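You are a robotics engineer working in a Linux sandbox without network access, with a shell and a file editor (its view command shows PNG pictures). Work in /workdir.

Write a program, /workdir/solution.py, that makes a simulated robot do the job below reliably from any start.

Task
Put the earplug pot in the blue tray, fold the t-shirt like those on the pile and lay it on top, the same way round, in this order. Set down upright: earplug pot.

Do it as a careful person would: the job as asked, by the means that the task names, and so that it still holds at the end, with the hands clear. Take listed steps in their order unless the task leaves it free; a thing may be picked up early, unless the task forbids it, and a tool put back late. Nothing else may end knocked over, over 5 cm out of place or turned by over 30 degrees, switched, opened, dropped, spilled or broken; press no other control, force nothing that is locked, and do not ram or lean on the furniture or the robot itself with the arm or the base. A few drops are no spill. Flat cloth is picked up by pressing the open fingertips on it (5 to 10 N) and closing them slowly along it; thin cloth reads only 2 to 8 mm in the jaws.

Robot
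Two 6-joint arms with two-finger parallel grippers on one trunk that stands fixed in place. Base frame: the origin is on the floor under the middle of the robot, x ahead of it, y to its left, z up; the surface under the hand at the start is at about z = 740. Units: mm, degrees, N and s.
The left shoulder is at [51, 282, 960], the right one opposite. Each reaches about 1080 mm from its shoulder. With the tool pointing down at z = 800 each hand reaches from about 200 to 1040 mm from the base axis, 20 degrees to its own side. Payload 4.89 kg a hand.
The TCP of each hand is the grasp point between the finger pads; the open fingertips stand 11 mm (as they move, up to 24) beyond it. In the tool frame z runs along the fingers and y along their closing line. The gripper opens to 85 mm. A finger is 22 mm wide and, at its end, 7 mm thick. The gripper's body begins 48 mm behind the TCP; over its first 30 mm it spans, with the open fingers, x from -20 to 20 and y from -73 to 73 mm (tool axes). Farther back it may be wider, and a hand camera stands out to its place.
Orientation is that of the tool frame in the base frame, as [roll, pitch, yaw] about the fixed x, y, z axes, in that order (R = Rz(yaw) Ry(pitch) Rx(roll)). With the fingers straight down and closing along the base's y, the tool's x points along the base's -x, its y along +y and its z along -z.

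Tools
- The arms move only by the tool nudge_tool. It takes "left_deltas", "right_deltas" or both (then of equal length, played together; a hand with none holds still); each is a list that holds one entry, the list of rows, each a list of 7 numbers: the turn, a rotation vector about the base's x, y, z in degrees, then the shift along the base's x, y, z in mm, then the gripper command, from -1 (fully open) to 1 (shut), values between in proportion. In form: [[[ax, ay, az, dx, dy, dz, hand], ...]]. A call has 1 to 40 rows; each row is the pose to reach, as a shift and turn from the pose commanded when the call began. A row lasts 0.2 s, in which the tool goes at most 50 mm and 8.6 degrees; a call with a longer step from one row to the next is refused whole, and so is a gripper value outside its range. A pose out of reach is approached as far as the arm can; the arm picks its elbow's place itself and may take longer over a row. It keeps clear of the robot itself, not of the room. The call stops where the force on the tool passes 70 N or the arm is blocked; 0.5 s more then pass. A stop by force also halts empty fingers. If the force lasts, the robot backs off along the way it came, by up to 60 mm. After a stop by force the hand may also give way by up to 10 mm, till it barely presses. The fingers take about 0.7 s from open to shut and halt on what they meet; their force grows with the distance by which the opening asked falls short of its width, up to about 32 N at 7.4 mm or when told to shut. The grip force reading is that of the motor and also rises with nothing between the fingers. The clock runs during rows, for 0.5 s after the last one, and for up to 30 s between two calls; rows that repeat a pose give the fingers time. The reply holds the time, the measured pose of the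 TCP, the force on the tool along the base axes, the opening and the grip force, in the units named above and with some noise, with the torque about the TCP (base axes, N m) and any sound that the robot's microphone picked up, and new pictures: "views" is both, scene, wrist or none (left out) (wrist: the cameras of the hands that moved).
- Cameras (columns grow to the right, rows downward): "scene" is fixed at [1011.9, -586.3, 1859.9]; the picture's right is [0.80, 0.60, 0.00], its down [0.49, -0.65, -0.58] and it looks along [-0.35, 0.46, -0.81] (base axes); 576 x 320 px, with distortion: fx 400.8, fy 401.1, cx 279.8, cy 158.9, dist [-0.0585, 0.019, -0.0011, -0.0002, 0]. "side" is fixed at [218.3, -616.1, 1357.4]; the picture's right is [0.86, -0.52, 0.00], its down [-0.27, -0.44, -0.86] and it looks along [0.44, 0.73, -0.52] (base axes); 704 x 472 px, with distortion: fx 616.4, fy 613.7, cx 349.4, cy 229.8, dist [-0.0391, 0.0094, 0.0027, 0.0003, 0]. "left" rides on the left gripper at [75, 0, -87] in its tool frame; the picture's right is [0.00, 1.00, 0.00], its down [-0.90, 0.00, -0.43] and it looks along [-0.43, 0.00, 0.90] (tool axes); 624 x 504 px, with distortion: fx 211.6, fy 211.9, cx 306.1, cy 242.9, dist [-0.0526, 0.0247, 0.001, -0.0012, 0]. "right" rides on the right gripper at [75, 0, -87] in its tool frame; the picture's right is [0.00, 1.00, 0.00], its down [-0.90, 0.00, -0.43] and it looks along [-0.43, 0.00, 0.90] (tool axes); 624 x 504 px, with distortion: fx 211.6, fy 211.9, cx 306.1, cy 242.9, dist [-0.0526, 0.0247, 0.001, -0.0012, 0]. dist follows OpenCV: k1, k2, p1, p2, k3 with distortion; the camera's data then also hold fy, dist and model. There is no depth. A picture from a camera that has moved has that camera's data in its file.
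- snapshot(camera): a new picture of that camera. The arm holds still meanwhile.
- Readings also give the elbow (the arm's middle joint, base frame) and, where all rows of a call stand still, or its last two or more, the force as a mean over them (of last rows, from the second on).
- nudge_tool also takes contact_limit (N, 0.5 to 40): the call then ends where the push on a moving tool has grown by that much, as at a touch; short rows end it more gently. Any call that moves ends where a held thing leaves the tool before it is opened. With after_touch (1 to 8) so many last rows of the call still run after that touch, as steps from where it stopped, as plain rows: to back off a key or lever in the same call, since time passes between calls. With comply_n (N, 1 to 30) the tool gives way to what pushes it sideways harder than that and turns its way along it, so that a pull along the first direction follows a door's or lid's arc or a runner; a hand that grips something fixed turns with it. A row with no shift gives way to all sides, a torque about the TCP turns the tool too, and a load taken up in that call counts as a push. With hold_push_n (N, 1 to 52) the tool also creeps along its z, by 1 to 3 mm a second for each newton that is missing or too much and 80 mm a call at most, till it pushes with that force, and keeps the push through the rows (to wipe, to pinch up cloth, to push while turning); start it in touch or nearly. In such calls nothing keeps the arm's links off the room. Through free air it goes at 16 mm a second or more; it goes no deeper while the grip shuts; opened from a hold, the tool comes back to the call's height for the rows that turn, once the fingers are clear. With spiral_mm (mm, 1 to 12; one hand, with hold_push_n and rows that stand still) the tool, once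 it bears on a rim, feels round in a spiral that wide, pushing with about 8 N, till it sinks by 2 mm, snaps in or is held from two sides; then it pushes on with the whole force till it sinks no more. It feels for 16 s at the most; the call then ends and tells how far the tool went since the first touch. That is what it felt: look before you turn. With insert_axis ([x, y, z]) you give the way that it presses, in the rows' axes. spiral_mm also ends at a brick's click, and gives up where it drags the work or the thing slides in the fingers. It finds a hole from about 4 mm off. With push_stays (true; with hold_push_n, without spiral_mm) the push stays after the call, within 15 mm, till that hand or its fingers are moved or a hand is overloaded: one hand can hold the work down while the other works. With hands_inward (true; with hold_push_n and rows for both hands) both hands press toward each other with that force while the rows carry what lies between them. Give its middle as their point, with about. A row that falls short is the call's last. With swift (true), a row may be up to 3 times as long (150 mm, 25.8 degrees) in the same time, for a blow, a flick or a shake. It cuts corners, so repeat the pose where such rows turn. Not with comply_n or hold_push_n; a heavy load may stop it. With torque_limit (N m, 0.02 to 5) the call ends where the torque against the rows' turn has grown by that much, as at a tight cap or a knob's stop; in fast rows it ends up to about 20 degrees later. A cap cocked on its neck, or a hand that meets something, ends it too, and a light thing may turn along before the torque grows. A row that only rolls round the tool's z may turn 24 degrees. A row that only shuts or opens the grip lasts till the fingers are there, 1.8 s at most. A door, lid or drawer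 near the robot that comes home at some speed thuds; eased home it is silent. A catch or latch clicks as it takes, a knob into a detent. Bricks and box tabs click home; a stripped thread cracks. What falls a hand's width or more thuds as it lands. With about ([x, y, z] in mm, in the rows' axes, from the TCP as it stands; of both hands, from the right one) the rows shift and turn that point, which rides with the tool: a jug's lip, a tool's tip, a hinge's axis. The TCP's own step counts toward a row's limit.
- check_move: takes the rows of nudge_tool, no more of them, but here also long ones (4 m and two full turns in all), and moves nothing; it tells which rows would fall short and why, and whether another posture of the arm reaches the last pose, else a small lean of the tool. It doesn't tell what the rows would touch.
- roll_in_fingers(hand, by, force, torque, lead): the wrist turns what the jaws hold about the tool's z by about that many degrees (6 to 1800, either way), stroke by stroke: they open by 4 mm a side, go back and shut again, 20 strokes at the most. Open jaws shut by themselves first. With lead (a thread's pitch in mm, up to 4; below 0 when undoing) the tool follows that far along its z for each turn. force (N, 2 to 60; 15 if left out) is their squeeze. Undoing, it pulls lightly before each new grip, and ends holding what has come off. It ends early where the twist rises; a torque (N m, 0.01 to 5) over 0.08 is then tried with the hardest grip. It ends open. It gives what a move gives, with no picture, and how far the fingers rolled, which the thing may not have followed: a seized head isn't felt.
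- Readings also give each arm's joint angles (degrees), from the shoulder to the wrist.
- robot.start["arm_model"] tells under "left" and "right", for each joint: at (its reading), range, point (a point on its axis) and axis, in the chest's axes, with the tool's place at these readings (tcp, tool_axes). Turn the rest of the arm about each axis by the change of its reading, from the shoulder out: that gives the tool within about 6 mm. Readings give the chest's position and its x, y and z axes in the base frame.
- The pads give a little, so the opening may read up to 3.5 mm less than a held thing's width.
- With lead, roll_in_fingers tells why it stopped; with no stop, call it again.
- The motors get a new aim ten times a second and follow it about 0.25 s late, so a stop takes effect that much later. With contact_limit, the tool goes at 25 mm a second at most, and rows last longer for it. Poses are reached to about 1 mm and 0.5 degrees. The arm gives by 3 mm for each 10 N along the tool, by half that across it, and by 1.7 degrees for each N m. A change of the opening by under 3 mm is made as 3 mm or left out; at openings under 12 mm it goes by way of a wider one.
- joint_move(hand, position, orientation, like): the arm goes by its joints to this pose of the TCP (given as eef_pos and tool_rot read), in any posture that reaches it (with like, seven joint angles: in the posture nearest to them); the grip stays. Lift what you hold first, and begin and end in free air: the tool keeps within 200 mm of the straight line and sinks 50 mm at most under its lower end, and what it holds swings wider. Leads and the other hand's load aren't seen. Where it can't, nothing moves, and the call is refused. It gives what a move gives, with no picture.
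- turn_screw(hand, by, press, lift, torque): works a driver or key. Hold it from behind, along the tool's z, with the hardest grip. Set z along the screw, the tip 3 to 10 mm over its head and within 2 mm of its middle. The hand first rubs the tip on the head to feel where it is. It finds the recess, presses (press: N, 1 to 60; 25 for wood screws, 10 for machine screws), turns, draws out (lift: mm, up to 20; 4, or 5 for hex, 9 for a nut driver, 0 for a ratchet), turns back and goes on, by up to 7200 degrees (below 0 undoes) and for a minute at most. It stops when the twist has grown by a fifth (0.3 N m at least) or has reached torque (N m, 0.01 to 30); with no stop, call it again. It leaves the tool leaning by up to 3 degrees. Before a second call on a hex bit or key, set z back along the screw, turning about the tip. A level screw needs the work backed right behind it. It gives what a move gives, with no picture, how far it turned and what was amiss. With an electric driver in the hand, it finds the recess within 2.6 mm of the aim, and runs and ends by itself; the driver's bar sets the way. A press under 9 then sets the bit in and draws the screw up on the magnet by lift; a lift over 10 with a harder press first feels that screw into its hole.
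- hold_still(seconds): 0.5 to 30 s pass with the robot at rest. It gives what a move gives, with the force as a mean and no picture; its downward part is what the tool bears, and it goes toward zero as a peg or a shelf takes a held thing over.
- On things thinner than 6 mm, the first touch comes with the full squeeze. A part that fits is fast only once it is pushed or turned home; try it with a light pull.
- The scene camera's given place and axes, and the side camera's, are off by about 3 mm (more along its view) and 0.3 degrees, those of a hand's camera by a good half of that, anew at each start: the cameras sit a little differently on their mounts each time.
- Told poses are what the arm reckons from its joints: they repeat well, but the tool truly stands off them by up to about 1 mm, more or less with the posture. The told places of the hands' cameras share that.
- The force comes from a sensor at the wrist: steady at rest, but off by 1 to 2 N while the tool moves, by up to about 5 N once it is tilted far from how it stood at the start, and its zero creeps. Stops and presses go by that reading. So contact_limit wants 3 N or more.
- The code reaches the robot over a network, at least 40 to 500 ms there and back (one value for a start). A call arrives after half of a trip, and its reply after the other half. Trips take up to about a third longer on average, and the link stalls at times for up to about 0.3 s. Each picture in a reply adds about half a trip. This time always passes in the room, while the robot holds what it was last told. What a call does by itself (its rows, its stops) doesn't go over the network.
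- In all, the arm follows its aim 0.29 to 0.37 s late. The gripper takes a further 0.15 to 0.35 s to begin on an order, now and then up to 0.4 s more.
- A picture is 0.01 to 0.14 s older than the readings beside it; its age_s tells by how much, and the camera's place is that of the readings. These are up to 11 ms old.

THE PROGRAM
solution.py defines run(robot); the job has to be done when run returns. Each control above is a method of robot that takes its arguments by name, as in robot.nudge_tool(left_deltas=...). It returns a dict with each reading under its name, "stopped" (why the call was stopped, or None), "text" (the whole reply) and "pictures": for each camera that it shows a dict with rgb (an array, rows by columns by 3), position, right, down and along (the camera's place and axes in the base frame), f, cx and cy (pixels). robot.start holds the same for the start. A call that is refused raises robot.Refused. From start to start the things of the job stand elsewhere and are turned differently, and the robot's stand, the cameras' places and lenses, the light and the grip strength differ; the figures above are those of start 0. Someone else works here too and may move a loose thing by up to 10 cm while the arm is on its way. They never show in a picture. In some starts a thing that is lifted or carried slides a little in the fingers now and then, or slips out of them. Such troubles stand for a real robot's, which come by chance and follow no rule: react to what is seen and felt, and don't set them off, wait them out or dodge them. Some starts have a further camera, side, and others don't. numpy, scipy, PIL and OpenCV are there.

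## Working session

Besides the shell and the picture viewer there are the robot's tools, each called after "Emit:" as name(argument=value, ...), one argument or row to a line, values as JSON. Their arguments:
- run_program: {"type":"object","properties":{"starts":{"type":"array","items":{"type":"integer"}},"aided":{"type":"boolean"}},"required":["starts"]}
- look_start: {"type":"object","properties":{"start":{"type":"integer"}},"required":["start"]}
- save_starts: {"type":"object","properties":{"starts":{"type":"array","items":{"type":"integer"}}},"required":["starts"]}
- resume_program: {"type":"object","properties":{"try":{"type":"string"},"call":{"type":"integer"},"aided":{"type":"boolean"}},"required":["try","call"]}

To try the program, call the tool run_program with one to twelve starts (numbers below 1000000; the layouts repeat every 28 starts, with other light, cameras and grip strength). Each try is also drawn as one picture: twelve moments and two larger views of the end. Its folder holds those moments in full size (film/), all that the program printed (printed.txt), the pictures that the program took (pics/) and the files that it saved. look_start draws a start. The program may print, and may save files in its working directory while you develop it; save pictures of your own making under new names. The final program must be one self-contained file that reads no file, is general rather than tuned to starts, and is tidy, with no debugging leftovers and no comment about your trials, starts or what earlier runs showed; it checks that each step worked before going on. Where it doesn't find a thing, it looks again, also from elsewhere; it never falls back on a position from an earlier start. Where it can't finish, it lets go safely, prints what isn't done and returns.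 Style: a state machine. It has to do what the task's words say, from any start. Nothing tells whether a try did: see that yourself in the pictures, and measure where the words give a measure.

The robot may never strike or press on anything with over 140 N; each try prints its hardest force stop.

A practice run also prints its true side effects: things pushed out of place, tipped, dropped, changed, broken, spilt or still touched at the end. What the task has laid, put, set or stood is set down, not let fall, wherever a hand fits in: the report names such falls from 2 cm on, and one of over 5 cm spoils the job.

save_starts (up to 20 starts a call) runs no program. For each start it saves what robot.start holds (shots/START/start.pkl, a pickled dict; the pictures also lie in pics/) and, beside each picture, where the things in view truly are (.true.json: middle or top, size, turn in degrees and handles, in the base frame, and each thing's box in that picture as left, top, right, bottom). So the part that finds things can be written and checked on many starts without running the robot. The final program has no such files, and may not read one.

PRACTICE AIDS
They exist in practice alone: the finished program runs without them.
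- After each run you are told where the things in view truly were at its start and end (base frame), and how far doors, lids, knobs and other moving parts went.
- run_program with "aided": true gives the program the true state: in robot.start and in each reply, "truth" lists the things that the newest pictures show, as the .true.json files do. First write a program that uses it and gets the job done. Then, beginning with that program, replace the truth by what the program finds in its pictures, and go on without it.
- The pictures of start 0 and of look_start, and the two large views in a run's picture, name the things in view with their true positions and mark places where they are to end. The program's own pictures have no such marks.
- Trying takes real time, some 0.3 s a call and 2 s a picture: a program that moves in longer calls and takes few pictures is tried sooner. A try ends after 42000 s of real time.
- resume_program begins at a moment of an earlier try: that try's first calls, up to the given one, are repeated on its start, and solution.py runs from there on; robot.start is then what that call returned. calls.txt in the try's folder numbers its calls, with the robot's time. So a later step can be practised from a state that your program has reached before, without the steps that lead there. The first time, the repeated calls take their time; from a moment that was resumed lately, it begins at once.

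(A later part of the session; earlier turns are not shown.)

```bash
cd /workdir; sed -n 420,830p solution.py
```

```text
    def cuff(self, side):
        """The upper and the lower corner of a sleeve's opening."""
        sleeve = self.shape[side * self.shape[:, 1] > self.half_width + 12]
        return sleeve[(sleeve @ [0.2, side]).argmax()], sleeve[(sleeve @ [-1.0, 0.15 * side]).argmax()]

    def follow(self, outline, keep):
        """Moves the frame so that the kept part of the shape lies on the outline."""
        part, tree = self.shape[keep][::2], cKDTree(outline)
        for scale in (30, 30, 20, 20, 10, 10, 6, 6, 4, 4, 4, 3, 3, 3):
            points = self.frame.world(part)
            miss, index = tree.query(points)
            along = np.roll(outline, -3, 0)[index] - np.roll(outline, 3, 0)[index]
            normal = along[:, ::-1] * [1, -1] / (np.linalg.norm(along, axis=1, keepdims=True) + 1e-9)
            arm = points - self.frame.origin
            rows = np.c_[normal, arm[:, 0] * normal[:, 1] - arm[:, 1] * normal[:, 0]]
            weight = 1 / (1 + (miss / scale) ** 2)
            error = np.sum((outline[index] - points) * normal, 1)
            step = np.linalg.lstsq(rows * weight[:, None], error * weight, rcond=None)[0]
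            self.frame = Frame(self.frame.origin + step[:2], self.frame.yaw + np.degrees(step[2]))


def print_on(pic, frame, z):
    """Places of the level z round the frame, and how plainly each shows white print on cloth."""
    xy, shape = level_grid(frame, 81, 81, 3)
    rgb = sample(pic, pic["rgb"], xy, z).reshape(*shape, 3)
    pale = rgb[..., 1] / (rgb[..., 0] + 1)
    other = morph((pale > 1.1) | (rgb[..., 0] < 70), cv2.MORPH_DILATE, 7) > 0
    white = np.where(other, 0, np.maximum(pale - np.median(pale) - 0.08, 0))
    return xy, cv2.GaussianBlur(white, (0, 0), 1.2).ravel()


def print_frame(pic, frame, z):
    """The frame at the print's middle that runs across its lines, nearest to the given one; None without print."""
    xy, white = print_on(pic, frame, z)
    if white.sum() < 10:
        return None
    lines = np.linalg.eigh(np.cov(xy.T, aweights=white))[1][:, 1]
    return Frame(np.average(xy, 0, white), frame.yaw + wrap(bearing(lines) + 90 - frame.yaw, 180))


def print_level(pics, frame):
    """The height at which two pictures show the print at the same place; None if there is none."""
    levels = np.arange(TABLE_Z + 6, TABLE_Z + 160, 2.0)
    pairs = ([print_on(pic, frame, z)[1] for pic in pics] for z in levels)
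    likeness = [a @ b / (np.linalg.norm(a) * np.linalg.norm(b) + 1e-9) for a, b in pairs]
    return float(levels[np.argmax(likeness)]) if max(likeness) > 0.8 else None


def neckline(pic, frame, z):
    """How plainly a collar's dark arc shows at the front of a folded shirt."""
    xy, shape = level_grid(frame, 140, 100, 2)
    red = np.log(sample(pic, pic["rgb"][..., 0], xy, z) + 10).reshape(shape)
    dark = cv2.GaussianBlur(red, (0, 0), 3) - cv2.GaussianBlur(red, (0, 0), 1.2)
    u, v, radius, angle = np.meshgrid(np.arange(90, 135, 4), np.arange(-20, 21, 4), np.arange(44, 72, 4),
                                      np.radians(np.arange(-66, 67, 6)), indexing="ij")
    cells = np.array([140 + u - radius * np.cos(angle), 100 + v + radius * np.sin(angle)]) / 2
    return float(np.percentile(dark[tuple(cells.round().astype(int))], 25, axis=3).max())


def collar_first(pic, frame, z):
    """A folded shirt's frame, turned by quarters so that it points to the collar; None if it isn't face up."""
    printed = print_frame(pic, frame, z)
    if printed is None:
        return None
    turn = 90 * round(wrap(printed.yaw - frame.yaw) / 90)
    return max((frame.moved((0, 0), turn + half) for half in (0, 180)), key=lambda f: neckline(pic, f, z))


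# Moving the arms

def leaning(lean):
    return Rotation.from_rotvec(np.radians([lean[1], -lean[0], 0.0]))


def attitude(yaw=0.0, lean=(0.0, 0.0)):
    """Fingers down, closing across yaw; lean (degrees, as a level vector) is where they point."""
    return leaning(lean) * Rotation.from_euler("xyz", [180, 0, 180 + yaw], degrees=True)


def closing_yaw(outward, near):
    """The yaw nearest to near at which the jaws close along the bearing outward."""
    return near + wrap(outward + 90 - near, 180)


class Way:
    """A waypoint of one hand: the place of the shut fingertips, the attitude and the opening."""

    def __init__(self, xy, z, turn, width=0.0):
        self.tip, self.turn, self.width = np.array([xy[0], xy[1], z], float), turn, float(width)

    @property
    def tcp(self):
        return self.tip - self.turn.apply([0, 0, TIP])

    def but(self, xy=None, z=None, turn=None, width=None, shift=(0, 0, 0)):
        way = Way(self.tip if xy is None else xy, self.tip[2] if z is None else z,
                  self.turn if turn is None else turn, self.width if width is None else width)
        way.tip += shift
        return way

    def over(self, z):
        return self.but(z=max(self.tip[2], z))

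    def along(self, length):
        return self.but(shift=self.turn.apply([0, 0, length]))

    def turn_to(self, other):
        """The rotation vector, in degrees, from this attitude to the other's."""
        return np.degrees((other.turn * self.turn.inv()).as_rotvec())

    def towards(self, other, share):
        turn = Rotation.from_rotvec(np.radians(self.turn_to(other)) * share) * self.turn
        tip = self.tip + (other.tip - self.tip) * share
        return Way(tip, tip[2], turn, self.width + (other.width - self.width) * share)


def stretch(hand, way):
    """The distance from the shoulder to the first wrist joint that this waypoint asks of the arm."""
    tool = way.turn.apply([0, 0, 1.0])
    wrist = way.tcp - 242 * tool - [*SHOULDER_AXIS[hand], SHOULDER_Z]
    aside = np.arcsin(min(1.0, 134 / np.linalg.norm(wrist[:2]))) * (1 if hand == "left" else -1)
    ahead = heading(bearing(wrist) + np.degrees(aside))
    back = unit(np.cross([-ahead[1], ahead[0], 0], tool))
    return float(np.hypot((wrist[:2] + 100 * back[:2]) @ ahead, wrist[2] + 100 * back[2]))


def in_reach(hand, way):
    return NEAREST < stretch(hand, way) < FARTHEST


def within_reach(hand, wanted):
    """The waypoint with the least added lean, to or from the shoulder, that brings it within the arm's reach."""
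    radial = unit(wanted.tip[:2] - SHOULDER_AXIS[hand])
    sign = 1 if stretch(hand, wanted) > (NEAREST + FARTHEST) / 2 else -1
    for more in np.arange(0, 50, 1.5):
        way = wanted.but(turn=leaning(sign * more * radial) * wanted.turn)
        if in_reach(hand, way):
            break
    return way


def reaching(hand, xy, z, yaw, lean=(0.0, 0.0), width=0.0):
    return within_reach(hand, Way(xy, z, attitude(yaw, lean), width))


def eye_over(hand, xy, height):
    """The open hand with its camera at that height over a place of the bench."""
    return reaching(hand, np.add(xy, [75, 0]), TABLE_Z + height - 87 - TIP, 0, width=OPEN)


def aslant(pot, lean):
    """The hand at a lying pot, leaning away from the lid; at a lean of 90 degrees less the pot stands."""
    yaw, middle = pot.lying + 180, (POT_WIDTH if lean > 0 else POT_HEIGHT) / 2
    return Way(pot.xy, TABLE_Z + 3 + middle, attitude(yaw, lean * heading(yaw)), 56).along(9)


def swing(count):
    """The steps of a fold: the share of the flap that is still outside (1 to -1) and the share done (0 to 1)."""
    share = np.linspace(0, 1, count + 1)[1:]
    outside = 0.5 * np.cos(np.pi * share) + 0.5 - share
    return list(zip(outside, (1 - outside) / 2))


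class Arms:
    """Both arms, moved through waypoints; reply is the robot's latest."""

    ROW_SECONDS, MOST_ROWS = 0.2, 40

    def __init__(self, robot):
        self.robot, self.reply = robot, robot.start
        self.asked = {hand: self.width(hand) for hand in HANDS}

    def width(self, hand):
        return float(self.reply[hand + "_grip_width"])

    def grip(self, hand):
        return float(self.reply[hand + "_grasp_force"])

    def picture(self, camera):
        return self.reply["pictures"][camera]

    def pictures(self):
        return list(self.reply["pictures"].values())

    def now(self, hand):
        turn = Rotation.from_euler("xyz", self.reply[hand + "_tool_rot"], degrees=True)
        tip = np.array(self.reply[hand + "_eef_pos"], float) + turn.apply([0, 0, TIP])
        return Way(tip, tip[2], turn, self.asked[hand])

    def is_at(self, hand, way):
        now = self.now(hand)
        return distance(now.tip, way.tip) < 14 and np.linalg.norm(now.turn_to(way)) < 10

    def steps(self, paths, speed, spin, grip_speed):
        """The paths cut into rows, so that the hands pass their waypoints together."""
        at = {hand: self.now(hand) for hand in paths}
        steps = {hand: [] for hand in paths}
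        for k in range(max(map(len, paths.values()))):
            goal = {hand: path[min(k, len(path) - 1)] for hand, path in paths.items()}
            seconds = max(max(distance(goal[h].tcp, at[h].tcp) / speed, np.linalg.norm(at[h].turn_to(goal[h])) / spin,
                              abs(goal[h].width - at[h].width) / grip_speed) for h in paths)
            count = max(1, int(np.ceil(seconds / self.ROW_SECONDS - 0.02)))
            for hand in paths:
                steps[hand] += [at[hand].towards(goal[hand], (i + 1) / count) for i in range(count)]
            at = goal
        return steps

    @staticmethod
    def row(start, way):
        return np.r_[start.turn_to(way), way.tcp - start.tcp, np.clip(1 - 2 * way.width / OPEN, -1, 1)].tolist()

    def move(self, paths, speed=230.0, spin=40.0, grip_speed=120.0, **options):
        """Plays the hands' waypoints together; tells whether the hands got to the last."""
        steps = self.steps(paths, speed, spin, grip_speed)
        at = {hand: self.now(hand) for hand in paths}
        for first in range(0, max(map(len, steps.values())), self.MOST_ROWS):
            part = {hand: ways[first:first + self.MOST_ROWS] for hand, ways in steps.items()}
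            deltas = {hand + "_deltas": [[self.row(at[hand], way) for way in part[hand]]] for hand in paths}
            self.reply = self.robot.nudge_tool(**deltas, **options)
            at = {hand: part[hand][-1] for hand in paths}
            self.asked.update({hand: at[hand].width for hand in paths})
            if self.reply["stopped"]:
                return False
        return all(self.is_at(hand, at[hand]) for hand in paths)

    def by_joints(self, hand, way):
        """Takes a free hand there in the posture nearest to the one it began in, if it can."""
        with suppress(self.robot.Refused):
            self.reply = self.robot.joint_move(hand=hand, position=way.tcp.tolist(),
                                               orientation=way.turn.as_euler("xyz", degrees=True).tolist(),
                                               like=list(self.robot.start[hand + "_joint angles"]))

    def travel(self, goals, **options):
        """Moves free hands, rising first and sinking last; one that finds no straight way goes by its joints."""
        clear, high = TABLE_Z + 100, TABLE_Z + 170
        for attempt in range(3):
            for hand, goal in goals.items():
                if attempt and not self.reply["stopped"] and not self.is_at(hand, goal):
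                    self.move({hand: [self.now(hand).over(high)]})
                    self.by_joints(hand, goal.over(high))
            paths = {hand: [self.now(hand).over(clear), goal.over(clear), goal] for hand, goal in goals.items()}
            if self.move(paths, **options):
                return True
            if self.reply["stopped"] and "left the tool" not in self.reply["stopped"]:
                break
        return False


# The job

class Unfinished(Exception):
    """The job can't go on."""


class Job:
    """The state machine: each state is a method that does one step, checks it and gives the next state."""

    def __init__(self, robot):
        self.arms = Arms(robot)
        self.done = dict.fromkeys((POT, FOLD, LAY), False)
        self.scene = self.eye = self.spread = self.outline = self.bench_from = None
        self.pile = self.pile_size = self.pile_top = None
        self.pot = self.tray = self.pot_goal = None
        self.shirt = self.pull_to = self.pack = self.pack_size = None
        self.pot_lean, self.side, self.trail = 0, -1, {}

    @property
    def pile_edge(self):
        return square(self.pile, *np.add(self.pile_size, 16))

    def room(self, points):
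        """How far the points keep from pile and tray."""
        return min(gap(points, self.pile_edge), gap(points, square(self.tray, TRAY_WIDTH, TRAY_WIDTH)))

    # Looking round

    def look(self, xy, height):
        """Takes pictures with the left hand over xy and the right one over the pile."""
        goals = {"left": eye_over("left", xy, height), "right": eye_over("right", self.pile.origin - [30, 0], 420)}
        self.arms.travel(goals, views="both")
        self.scene = self.arms.picture("scene")

    def search(self):
        """Gives the pictures at hand, then those from one lookout after another."""
        yield self.arms.pictures()
        for places in LOOKOUTS:
            self.arms.travel({hand: eye_over(hand, xy, 450) for hand, xy in zip(HANDS, places)}, views="both")
            yield self.arms.pictures()

    def measure_pile(self):
        """Takes the pile's place and size from the right hand's picture; tells whether it shows a pile."""
        pic = self.arms.picture("right")
        outline = nearest_outline(pic, self.pile_top - 14, self.pile.origin)
        if outline is None or fill(outline) < 0.85 or not 30e3 < area(outline) < 80e3:
            return False
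        frame = collar_first(pic, box_of(outline, self.pile.yaw)[0], self.pile_top - 4)
        if frame is not None:
            self.pile, *self.pile_size = box_of(outline, frame.yaw)
        return frame is not None

    def survey(self):
        """Finds the open shirt and the pile, and the pile's height from two sides."""
        for pics in self.search():
            for place, self.spread in find_piles(pics)[:2]:
                self.eye = np.array([self.spread[:, 0].max() - 310, centroid(self.spread)[1]])
                self.arms.travel({"right": eye_over("right", place - [30, 160], 420)}, views="wrist")
                aside = self.arms.picture("right")
                outline = nearest_outline(aside, TABLE_Z + 45, place)
                self.pile = Frame(centroid(outline) if outline is not None and area(outline) < PILE_AREA else place, 0)
                self.look(self.eye, 520)
                level = print_level([aside, self.arms.picture("right")], self.pile)
                if level:
                    self.pile_top = level + 4
                    if self.measure_pile():
                        return self.seek_pot
        raise Unfinished("the open t-shirt or the pile can't be found")

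    # The pot

    def in_tray(self, xy):
        return np.abs(self.tray.local(xy)).max() < TRAY_WIDTH / 2 - 14

    def pot_is_placed(self):
        return self.pot.stands and self.in_tray(self.pot.xy)

    def holds_pot(self):
        return abs(self.arms.width("right") - POT_WIDTH) < 3.5

    def carrying_height(self, xy):
        """How high the pot's underside has to be on its way to xy."""
        passes_pile = gap(np.linspace(self.pot.xy, xy, 12), self.pile_edge) < 35
        return 12 + (self.pile_top if passes_pile else TABLE_Z + TRAY_HEIGHT)

    def standing_grip(self, xy, foot, width):
        """The right hand at a standing pot: leaning if its reach asks that, else turned to where there is room."""
        def merit(yaw):
            fingers = Frame(xy, yaw).world([(0, -60), (0, -40), (0, 40), (0, 60)])
            return min(self.room(fingers), 25) - 0.1 * abs(yaw)

        if self.pot_lean:
            radial = bearing(xy - SHOULDER_AXIS["right"])
            turn = attitude(radial, self.pot_lean * heading(radial))
        else:
            turn = attitude(0 if self.in_tray(xy) else max(np.arange(-90, 91, 10.0), key=merit))
        return Way(xy, foot + 35, turn, width).along(18)

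    def free_place(self):
        """Where and how the pot has to lie for the hand to have the reach and the room to stand it up."""
        def cost(pot):
            hand = Frame(pot.xy, pot.lying).world([(u, 0) for u in (-220, -110, 0, 120)])
            far = max(stretch("right", aslant(pot, lean)) for lean in (30, -60))
            off_cloth = max(gap(xy, self.spread) for xy in hand[:3])
            return max(0, far - 770) + max(0, 90 - self.room(hand)) + 0.3 * off_cloth

        spots = level_grid(Frame(centroid(self.spread) - [60, 160], 0), 80, 120, 40)[0]
        return min((Pot(xy, bearing(SHOULDER_AXIS["right"] - xy) + aside) for xy in spots for aside in (0, 25, 50, 65)),
                   key=cost)

    def pot_ways(self):
        """Where the right hand grips the pot from above; for a lying one also where it lays it at the free place."""
        pot = self.pot
        if pot.stands:
            for self.pot_lean in (0, 15, 25, 35):
                ways = (self.standing_grip(xy, TABLE_Z, 0) for xy in (pot.xy, self.tray.origin))
                if all(stretch("right", way) < FARTHEST - 5 for way in ways):
                    break
            return self.standing_grip(pot.xy, TABLE_Z, 66), None
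        place = self.free_place()
        turn = np.clip(wrap(place.lying - pot.lying), -120, 120)
        xy, yaw, floor = pot.xy, closing_yaw(pot.lying + 90, 40 - turn / 2), TABLE_Z
        if self.in_tray(xy):
            fingers = self.tray.local(square(Frame(xy, yaw), 22, 66))
            beyond = fingers - np.clip(fingers, 10 - TRAY_WIDTH / 2, TRAY_WIDTH / 2 - 10)
            xy, floor = xy - (beyond.max(0) + beyond.min(0)) @ self.tray.axes, floor + TRAY_FLOOR
        grip = reaching("right", xy, floor + 8, yaw, width=52)
        return grip, grip.but(xy=place.xy, z=TABLE_Z + 9, turn=Rotation.from_euler("z", turn, degrees=True) * grip.turn)

    def seek_pot(self):
        """Finds pot and tray; that step is done once the pot stands in the tray."""
        self.pot = self.tray = None
        for pics in self.search():
            self.pot, self.tray = self.pot or find_pot(pics), self.tray or find_tray(pics)
            if self.pot and self.tray:
                self.done[POT] = self.pot_is_placed()
                if not self.done[POT]:
                    return self.aim_at_pot
                return self.view_shirt if self.shirt is None else None
        raise Unfinished("the earplug pot or the blue tray can't be found")

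    def aim_at_pot(self):
        """Comes down to the pot in two steps, looking after each whether it is still there."""
        arms = self.arms
        for near in (False, True):
            way = self.pot_ways()[0]
            if near:
                arms.move({"right": [way.along(-50)]}, speed=100, views="wrist")
            else:
                arms.travel({"left": eye_over("left", LOOKOUTS[0][0], 450), "right": way.along(-70)}, views="both")
            expected, self.pot = self.pot, find_pot(arms.pictures())
            if self.pot is None or self.pot_is_placed():
                return self.seek_pot
            if distance(self.pot.xy, expected.xy) > (5 if near else 15) or self.pot.stands != expected.stands:
                return self.aim_at_pot
        return self.grip_pot

    def grip_pot(self):
        """Grips the pot; one that lies at the free place is gripped aslant, to be stood up."""
        way, self.pot_goal = self.pot_ways()
        if not self.pot.stands:
            place = self.free_place()
```

```bash
cd /workdir; sed -n 830,1230p solution.py
```

```text
            place = self.free_place()
            if distance(self.pot.xy, place.xy) < 50 and abs(wrap(place.lying - self.pot.lying)) < 25:
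                way, self.pot_goal = aslant(self.pot, 30), aslant(place, -60)
                self.arms.travel({"right": way.along(-50)})
        if self.arms.move({"right": [way]}, speed=25, contact_limit=6):
            self.arms.move({"right": [way.but(width=POT_GRIP)] * 3}, grip_speed=60)
            if self.holds_pot():
                return self.carry_pot if self.pot.stands else self.right_pot
        return self.leave_pot

    def right_pot(self):
        """Takes the lying pot to the free place, or turns it upright there."""
        self.pot_goal = self.pot_goal.but(width=POT_GRIP)
        lift = (0, 0, self.carrying_height(self.pot_goal.tip[:2]) - TABLE_Z)
        self.arms.move({"right": [self.arms.now("right").but(shift=lift), self.pot_goal.but(shift=lift)]}, speed=150)
        return self.set_pot if self.holds_pot() else self.leave_pot

    def carry_pot(self):
        """Brings the pot over the tray, looking whether that is still there."""
        arms, foot = self.arms, self.carrying_height(self.tray.origin)
        path = [arms.now("right").but(shift=(0, 0, foot - TABLE_Z))]
        for _ in range(5):
            path.append(self.standing_grip(self.tray.origin, foot, POT_GRIP))
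            if not (arms.move({"right": path}, speed=150, views="both") and self.holds_pot()):
                break
            path, seen = [], find_tray(arms.pictures())
            if seen:
                moved, self.tray = distance(seen.origin, self.tray.origin), seen
                if moved < 10:
                    break
        self.pot_goal = self.standing_grip(self.tray.origin, TABLE_Z + TRAY_FLOOR, POT_GRIP)
        return self.set_pot if self.holds_pot() else self.leave_pot

    def set_pot(self):
        """Lowers the pot till it is felt to rest."""
        self.arms.move({"right": [self.pot_goal.but(shift=(0, 0, TRAY_HEIGHT + 4))]}, speed=100)
        self.arms.move({"right": [self.pot_goal.but(shift=(0, 0, -12))]}, speed=25, contact_limit=4)
        return self.leave_pot

    def leave_pot(self):
        """Opens and rises; the pictures from there show how the pot was left."""
        now = self.arms.now("right")
        opened = now.but(width=max(now.width, POT_WIDTH + 13))
        self.arms.move({"right": [opened] * 4 + [opened.but(shift=(0, 0, 75))]}, speed=120, grip_speed=50, views="both")
        return self.seek_pot

    # Handling cloth

    def holds_cloth(self, hands):
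        return all(0.9 < self.arms.width(hand) < 25 for hand in hands)

    def pinch(self, grips, opening, top):
        """Pinches edges of the cloth, unless it has moved since the last look; tells whether the hands hold it.

        grips gives for each hand the inner pad's place, the bearing out of the cloth, the yaw and the lean.
        The inner pad stays where it is pressed on, and the outer one sweeps the edge up to it.
        """
        arms, paths = self.arms, {}
        for hand, (xy, outward, yaw, lean) in grips.items():
            way = reaching(hand, xy + heading(outward) * opening / 2, TABLE_Z, yaw, lean, opening).but(z=top + 3)
            paths[hand] = [way.but(z=TABLE_Z + 95), way]
        if arms.move(paths, views="scene") and shifted(self.scene, arms.picture("scene")) < 0.03:
            for hand, (_, outward, _, _) in grips.items():
                way = arms.now(hand)
                paths[hand] = [way] * 4 + [way.but(shift=[*heading(outward) * (2 - opening / 2), 0], width=0)] * 2
            arms.move(paths, grip_speed=24, hold_push_n=6)
            self.trail = {hand: [arms.now(hand).but(z=top + 8)] for hand in grips}
            if self.holds_cloth(grips):
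                return True
        self.release(grips, opening)
        return False

    def carry(self, paths, final=False, **options):
        """Moves the pinched cloth, leaving out waypoints that a hand falls short of; tells whether it got there.

        If the cloth slips or a hand is held up, takes it back the way it came and lets go.
        A final move, one that ends with letting go, counts as made once most of it is.
        """
        arms, first, total = self.arms, 0, max(map(len, paths.values()))
        while first < total:
            arms.move({hand: path[first:] for hand, path in paths.items()}, **options)
            away = [[distance(way.tip, arms.now(hand).tip) for way in path] for hand, path in paths.items()]
            passed = int(np.sum(away, axis=0).argmin())
            if arms.reply["stopped"] or not self.holds_cloth(paths):
                if final and passed > 0.7 * total:
                    break
                arms.move({hand: (self.trail[hand] + path[:passed])[::-1] for hand, path in paths.items()}, speed=150)
                self.release(paths, 36)
                return False
            first = max(first, passed) + 2
        for hand, path in paths.items():
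            self.trail[hand] += path
        return True

    def release(self, hands, width, away=(0, 0)):
        """Opens and backs out, then shuts to feel whether cloth clings to a finger; if so, lays it down again."""
        down = {hand: self.arms.now(hand) for hand in hands}
        for more in (0, 8, 20):
            paths = {}
            for hand, way in down.items():
                opened = way.but(width=width + more)
                aside = within_reach(hand, opened.but(shift=[*away, 4]))
                out = within_reach(hand, aside.along(-50))
                paths[hand] = [way] * (more > 0) + [opened, opened, aside, out] + [out.but(width=0)] * 3
            self.arms.move(paths, speed=110, grip_speed=70)
            down = {hand: way.but(width=0) for hand, way in down.items() if self.holds_cloth([hand])}
            if not down:
                break

    def see_cloth(self, xy, height, z):
        """Takes the shirt's outline near xy from the left hand's camera; from other places too, till it shows whole."""
        seen = []
        for shift, rise in (((0, 0), 0), ((70, 0), 40), ((0, 90), 40), ((-60, -60), 60)):
            self.look(np.add(xy, shift), height + rise)
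            pic = self.arms.picture("left")
            outlines = [o for o in cloth_outlines(pic, z) if area(o) > 25e3 and gap(centroid(o), self.pile_edge) > 40]
            if outlines:
                outline = min(outlines, key=lambda o: distance(centroid(o), xy))
                seen.append((cut_off(pic, outline, z), outline))
                if seen[-1][0] < 0.015:
                    break
        if not seen:
            raise Unfinished("the t-shirt can't be found")
        self.outline = min(seen, key=lambda sight: sight[0])[1]

    def see_pack(self):
        """Measures the folded shirt on the bench; its frame points to the ragged end, that of the collar."""
        self.see_cloth(self.pack.origin - [20, 0], 400, TABLE_Z + 9)
        frame, length, width = box_of(self.outline, self.pack.yaw)
        ragged = [raggedness(self.outline, frame.moved((0, 0), 90 * k), min(length, width)) for k in range(4)]
        quarters = np.argmax(np.add(ragged, (1.5, 0, 0, 0))) if length < 300 else 0
        self.pack, *self.pack_size = box_of(self.outline, frame.yaw + 90 * quarters)

    # Folding

    def within_reach_of_both(self):
        """Where to pull the shirt to, by its right side, so that the hands reach its left side and its hem."""
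        shirt = self.shirt
        flank = shirt.shape[shirt.shape[:, 1] < -shirt.half_width + 8][::6] + [0, 22]

        def placed(pull, turn):
            return shirt.frame.moved((20, -shirt.half_width - pull), turn).moved((-20, shirt.half_width))

        def cost(choice):
            (pull, turn), frame = choice, placed(*choice)
            corner = stretch("right", Way(frame.world((20, shirt.half_width - 9)), TABLE_Z, attitude()))
            hem = stretch("left", Way(frame.world((9, 82)), TABLE_Z, attitude()))
            room = min(self.room(frame.world(flank)), frame.world((0, shirt.half_width))[0] - self.bench_from + 20)
            return pull + 6 * turn + 8 * max(0, corner - 770) + 3 * max(0, 195 - hem) + 10 * max(0, 30 - room)

        choices = [(pull, turn) for pull in range(0, 181, 10) for turn in range(0, 15, 2) if 5.9 * turn < pull + 0.1]
        return placed(*min(choices, key=cost))

    def side_grips(self):
        """Where the hands take what still lies open of this side, in the shirt's frame, with the way out of it."""
        shirt, side, grips = self.shirt, self.side, {}
        uv = shirt.frame.local(self.outline)
        upper, lower = shirt.cuff(side)
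        edges = {"left": (upper + 0.35 * (lower - upper), bearing(upper - lower) + 90 * side, uv[:, 0] > 280),
                 "right": (np.array([20, side * shirt.half_width]), 90 * side, uv[:, 0] < 130)}
        for hand, (edge, outward, zone) in edges.items():
            if abs(gap(edge, uv)) > 14:
                edge, outward = uv[zone][(side * uv[zone, 1]).argmax()], 90 * side
            if side * edge[1] > self.pile_size[1] / 2 + 30:
                grips[hand] = edge - heading(outward) * EDGE_INSET, outward
        return grips

    def view_shirt(self):
        """Measures the open shirt and plans its folds."""
        self.see_cloth(self.eye, 520, TABLE_Z + 2.5)
        self.shirt = FlatShirt(self.outline)
        if self.shirt.asymmetry > 12:
            raise Unfinished("the t-shirt doesn't lie open and flat")
        self.bench_from = bench_edge(self.arms.picture("left"), self.shirt.frame)
        self.side, self.pull_to = -1, self.within_reach_of_both()
        return self.fold_side

    def fold_side(self):
        """Folds one side over the back, by cuff and hem corner; the first also pulls the shirt within reach."""
        frame, target, side, grips = self.shirt.frame, self.pull_to, self.side, self.side_grips()
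        yaws = {hand: closing_yaw(outward, 0) for hand, (_, outward) in grips.items()}
        if not self.pinch({hand: (frame.world(uv), frame.yaw + outward, frame.yaw + yaws[hand], (0, 0))
                           for hand, (uv, outward) in grips.items()}, 34, TABLE_Z + 2):
            return self.view_shirt if target else self.check_side
        if target and distance(target.origin, frame.origin) > 3:
            paths = {}
            for hand, (uv, _) in grips.items():
                xy = target.world(uv + [0, side * (8 if hand == "right" else 2)])
                paths[hand] = [self.arms.now(hand).but(z=TABLE_Z + 9),
                               reaching(hand, xy, TABLE_Z + 9, target.yaw + yaws[hand])]
            if not self.carry(paths, speed=100):
                return self.view_shirt
            frame = self.shirt.frame = target
            self.trail = {hand: path[-1:] for hand, path in paths.items()}
        self.pull_to, paths = None, {hand: [] for hand in grips}
        for hand, (uv, _) in grips.items():
            line = self.pile_size[1] / 2 - HANG_SLACK + (SLEEVE_SLACK[side] if hand == "left" else 0)
            flap = max(side * uv[1] - line, 20)
            land = 13 if hand == "right" else 15 if side < 0 else 23
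            for outside, done in swing(14):
                xy = frame.world((uv[0], side * (line + flap * outside + 6 * done)))
                z = TABLE_Z + 5 + land * done + (0.95 * flap - 4) * (1 - abs(outside) ** 1.5)
                lean = frame.axes[1] * side * 30 * done
                paths[hand].append(reaching(hand, xy, z, frame.yaw + yaws[hand] * outside, lean))
        if self.carry(paths, final=True):
            self.release(grips, 26)
        return self.check_side

    def check_side(self):
        """Looks where the shirt lies now and whether the side is folded in."""
        shirt = self.shirt
        self.see_cloth(shirt.frame.world((190, 0)), 520, TABLE_Z + 4)
        shirt.follow(self.outline, shirt.shape[:, 1] > -60 if self.side < 0 else np.abs(shirt.shape[:, 1]) < 85)
        if self.side_grips():
            return self.fold_side
        if self.side > 0:
            return self.fold_half
        self.side = 1
        return self.fold_side

    def fold_half(self):
        """Lays the hem on the shoulders, first pulling the strip nearer if they are out of reach."""
        strip, length, width = box_of(self.outline, self.shirt.frame.yaw)
        u, v = strip.local(self.outline).T
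        grips = {hand: np.array([np.median(u[(u < 0) & (np.abs(v - across) < 12)]) + EDGE_INSET, across])
                 for hand, across in zip(HANDS, (width / 2 - EDGE_INSET, EDGE_INSET - width / 2))}
        yaws, tilt = {"left": strip.yaw - 90, "right": strip.yaw + 90}, strip.axes[0] * 5
        land = u.max() - HEM_SHORT - EDGE_INSET
        self.pack = strip.moved((u.max() - length / 4, 0))
        if not self.pinch({hand: (strip.world(uv), strip.yaw + 180, yaws[hand], tilt) for hand, uv in grips.items()},
                          36, TABLE_Z + 4):
            return self.check_half

        def landing(pull):
            return Way(strip.world((land - pull, grips["right"][1])), TABLE_Z + 30, attitude(90, (0, 18)))

        pull = next((pull for pull in range(0, 250, 5) if stretch("right", landing(pull)) < FARTHEST - 10), 250)
        if pull:
            paths = {hand: [self.arms.now(hand).but(z=TABLE_Z + 12),
                            reaching(hand, strip.world(uv - [pull + 6, 0]), TABLE_Z + 16, yaws[hand], tilt)]
                     for hand, uv in grips.items()}
            if not self.carry(paths, speed=110):
                return self.check_half
            strip, self.pack = strip.moved((-pull, 0)), self.pack.moved((-pull, 0))
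        paths = {hand: [] for hand in HANDS}
        for hand, uv in grips.items():
            flap, aside = (land - uv[0]) / 2, strip.axes[1] * (14 if hand == "right" else 0)
            for outside, done in swing(20):
                xy = strip.world(uv + [flap * (1 - outside), 0])
                z = TABLE_Z + 12 + 16 * done + 0.88 * flap * (1 - abs(outside) ** 1.4)
                paths[hand].append(reaching(hand, xy, z, yaws[hand], tilt * (1 - 3 * done) + aside * done))
        if self.carry(paths, final=True):
            self.release(grips, 28)
        return self.check_half

    def check_half(self):
        """Looks whether the shirt is now square and of the pile's size."""
        self.see_pack()
        if self.pack_size[0] > 0.8 * self.shirt.length:
            return self.fold_half
        misfit = np.abs(np.subtract(self.pack_size, self.pile_size) - (8, -HANG_SLACK)).max()
        self.done[FOLD] = misfit < NEAT and fill(self.outline) > 0.8
        return self.turn_round

    # Laying the shirt on the pile

    @staticmethod
    def lay_grips(frame, u, spread):
        """The hands' places, in a folded shirt's frame, on a line across it."""
        places = sorted((np.array([u, v]) for v in (spread, -spread)), key=lambda uv: -frame.world(uv)[1])
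        return dict(zip(HANDS, places))

    def turn_round(self):
        """Turns the shirt under the open fingertips, so that it will tip over onto the pile the right way round."""
        arms, pack, yaw = self.arms, self.pack, self.pile.yaw + 180

        def far(frame):
            xy = frame.world(self.lay_grips(frame, -125, LAY_SPREAD)["right"])
            return stretch("right", Way(xy, TABLE_Z, attitude(90, (-7, 12))))

        def cost(xy):
            room = min(self.room(xy), xy[0] - self.bench_from + 30)
            return distance(xy, pack.origin) + 10 * max(0, 185 - room) + 8 * max(0, far(Frame(xy, yaw)) - 775)

        if abs(wrap(yaw - pack.yaw)) < 25 and far(pack) < FARTHEST + 48:
            return self.lift_pack
        place = min(level_grid(Frame(pack.origin - [100, 0], 0), 150, 100, 10)[0], key=cost)
        turn = 1.04 * ((yaw - pack.yaw + 90) % 360 - 90)
        first = -130 * np.clip(turn / 150, 0, 1)
        start = Way(pack.origin, TABLE_Z + 9, attitude(first), OPEN)
        midway = arms.now("left").towards(start, 0.5).but(z=TABLE_Z + 190)
        if arms.move({"left": [midway, start.but(z=TABLE_Z + 70), start]}):
            now = arms.now("left")
            path = [now.but(xy=now.tip[:2] + (place - pack.origin) * min(1, 2 * t), turn=attitude(first + turn * t))
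                    for t in np.linspace(0, 1, 27)]
            arms.move({"left": [now] * 4 + path}, spin=42, hold_push_n=7)
            self.pack = Frame(place, pack.yaw + turn)
        self.see_pack()
        return self.turn_round

    def lift_pack(self):
        """Looks whether the pile is still in its place, then takes the shirt by its fold and lifts it till it hangs.

        The hands take it square to the line from the fold's middle to the collar, so that it hangs straight.
        """
        self.measure_pile()
        u, v = self.pack.local(self.outline).T
        fold = np.mean([np.median(u[(u < 0) & (np.abs(v - at) < 10)]) for at in (LAY_SPREAD, -LAY_SPREAD)])
        skew = bearing((self.pack_size[0], collar_offset(self.outline, self.pack)))
        pack = self.pack.moved((fold, 0), np.clip(skew, -4, 4))
        leans = {"left": pack.axes[0] * 7, "right": pack.axes[0] * 7 + [0, 12]}
        grips, paths = {}, {}
        for hand, uv in self.lay_grips(pack, FOLD_INSET, LAY_SPREAD).items():
            yaw = closing_yaw(pack.yaw, -90 if hand == "left" else 90)
            grips[hand] = pack.world(uv), pack.yaw + 180, yaw, leans[hand]
            paths[hand] = [reaching(hand, pack.world(uv + [ahead, 0]), TABLE_Z + rise, yaw, leans[hand])
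                           for ahead, rise in ((0, 35), (50, 120), (110, self.hang + 20))]
        if self.pinch(grips, FOLD_INSET + 12, TABLE_Z + 9) and self.carry(paths, speed=150):
            return self.lay_pack
        self.see_pack()
        return self.turn_round

    @property
    def hang(self):
        """How far the lifted shirt hangs below the fingertips."""
        return self.pack_size[0] - FOLD_INSET + 8

    def over_pile(self, hand, u, height, lean=0.0):
        """One of the two hands side by side over the pile, closing along it."""
        pile = self.pile
        xy = pile.world(self.lay_grips(pile, u, LAY_SPREAD + LAY_STRETCH)[hand])
        yaw = closing_yaw(pile.yaw, -90 if hand == "left" else 90)
        return reaching(hand, xy, self.pile_top + height, yaw, pile.axes[0] * lean)

    def lay_pack(self):
        """Brings the hanging shirt past the pile's collar edge and draws it back over the pile, face up."""
        high, low = self.hang + 28, self.hang - 15
        first, last = self.pile_size[0] / 2 + 20, LAY_END - self.pack_size[0] / 2
        while first > 0 and not all(in_reach(hand, self.over_pile(hand, first, high)) for hand in HANDS):
            first -= 4
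        to_pile, down = {}, {}
        for hand in HANDS:
            up, there = self.arms.now(hand).but(z=self.pile_top + high), self.over_pile(hand, first, high)
            eased = (1 - np.cos(np.linspace(0, np.pi, 17))) / 2
            to_pile[hand] = [within_reach(hand, up.towards(there, share)) for share in eased] + [there]
            down[hand] = [self.over_pile(hand, first + (last - first) * t, 24 + (low - 24) * (1 - t ** 1.35), 25 * t)
                          for t in np.linspace(0, 1, 15)]
        if self.carry(to_pile) and self.carry(down, final=True, speed=120):
            self.release(HANDS, 40, -self.pile.axes[0] * 25)
            return self.pat_pack
        self.see_pack()
        return self.turn_round

    def pat_pack(self):
        """Pats the fold flat, which the grips leave standing up; each pat ends where the fingertips feel the pile."""
        arms, clear = self.arms, self.pile_top + 62
        for inset, width in PATS:
            down = {hand: self.over_pile(hand, inset - self.pack_size[0] / 2, 4).but(width=width) for hand in HANDS}
            if arms.move({hand: [arms.now(hand).over(clear), way.over(clear)] for hand, way in down.items()}):
                arms.move({hand: [way] for hand, way in down.items()}, speed=25, contact_limit=4)
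                arms.move({hand: [way.over(clear)] for hand, way in down.items()}, speed=100)
        return self.check_pile

    def check_pile(self):
        """Looks whether the shirt lies on the pile face up, the same way round and within its edges."""
        pile, top = self.pile, self.pile_top
        self.look(self.eye, 480)
        pic = self.arms.picture("right")
        facing, printed = collar_first(pic, pile, top + 18), print_frame(pic, pile, top + 18)
        if facing is None or abs(wrap(facing.yaw - pile.yaw)) > 45:
            raise Unfinished("the t-shirt doesn't lie on the pile face up and the same way round")
        beyond = np.abs(pile.local(nearest_outline(pic, top + 12, pile.origin))).max(0) - np.add(self.pile_size, 8) / 2
        self.done[LAY] = beyond.max() < NEAT and distance(printed.origin, pile.origin) < NEAT + 10
        return self.seek_pot

    def let_go(self):
        """Sets down what the hands still hold, and lifts them clear."""
        arms = self.arms
        laden = [hand for hand in HANDS if arms.grip(hand) > 3 and 0.9 < arms.width(hand) < 40]
        if laden:
            arms.move({hand: [arms.now(hand).but(z=TABLE_Z + 8)] for hand in laden}, speed=25, contact_limit=4)
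        opened = {hand: arms.now(hand).but(width=max(arms.width(hand), 50)) for hand in HANDS}
        arms.move({hand: [way, way, way.over(TABLE_Z + 200)] for hand, way in opened.items()})


def run(robot):
    job = Job(robot)
    state, visits = job.survey, Counter()
    try:
        while state:
            name = state.__name__
            visits[name] += 1
            if visits[name] > (16 if name.endswith("pot") else 6):
                raise Unfinished(f"the step {name} keeps failing")
            state = state()
    except Exception as why:
        print("Stopped:", why)
        with suppress(robot.Refused):
            job.let_go()
    undone = [step for step, done in job.done.items() if not done]
    print("Not done: " + "; ".join(undone) + "." if undone else "Done.")
```

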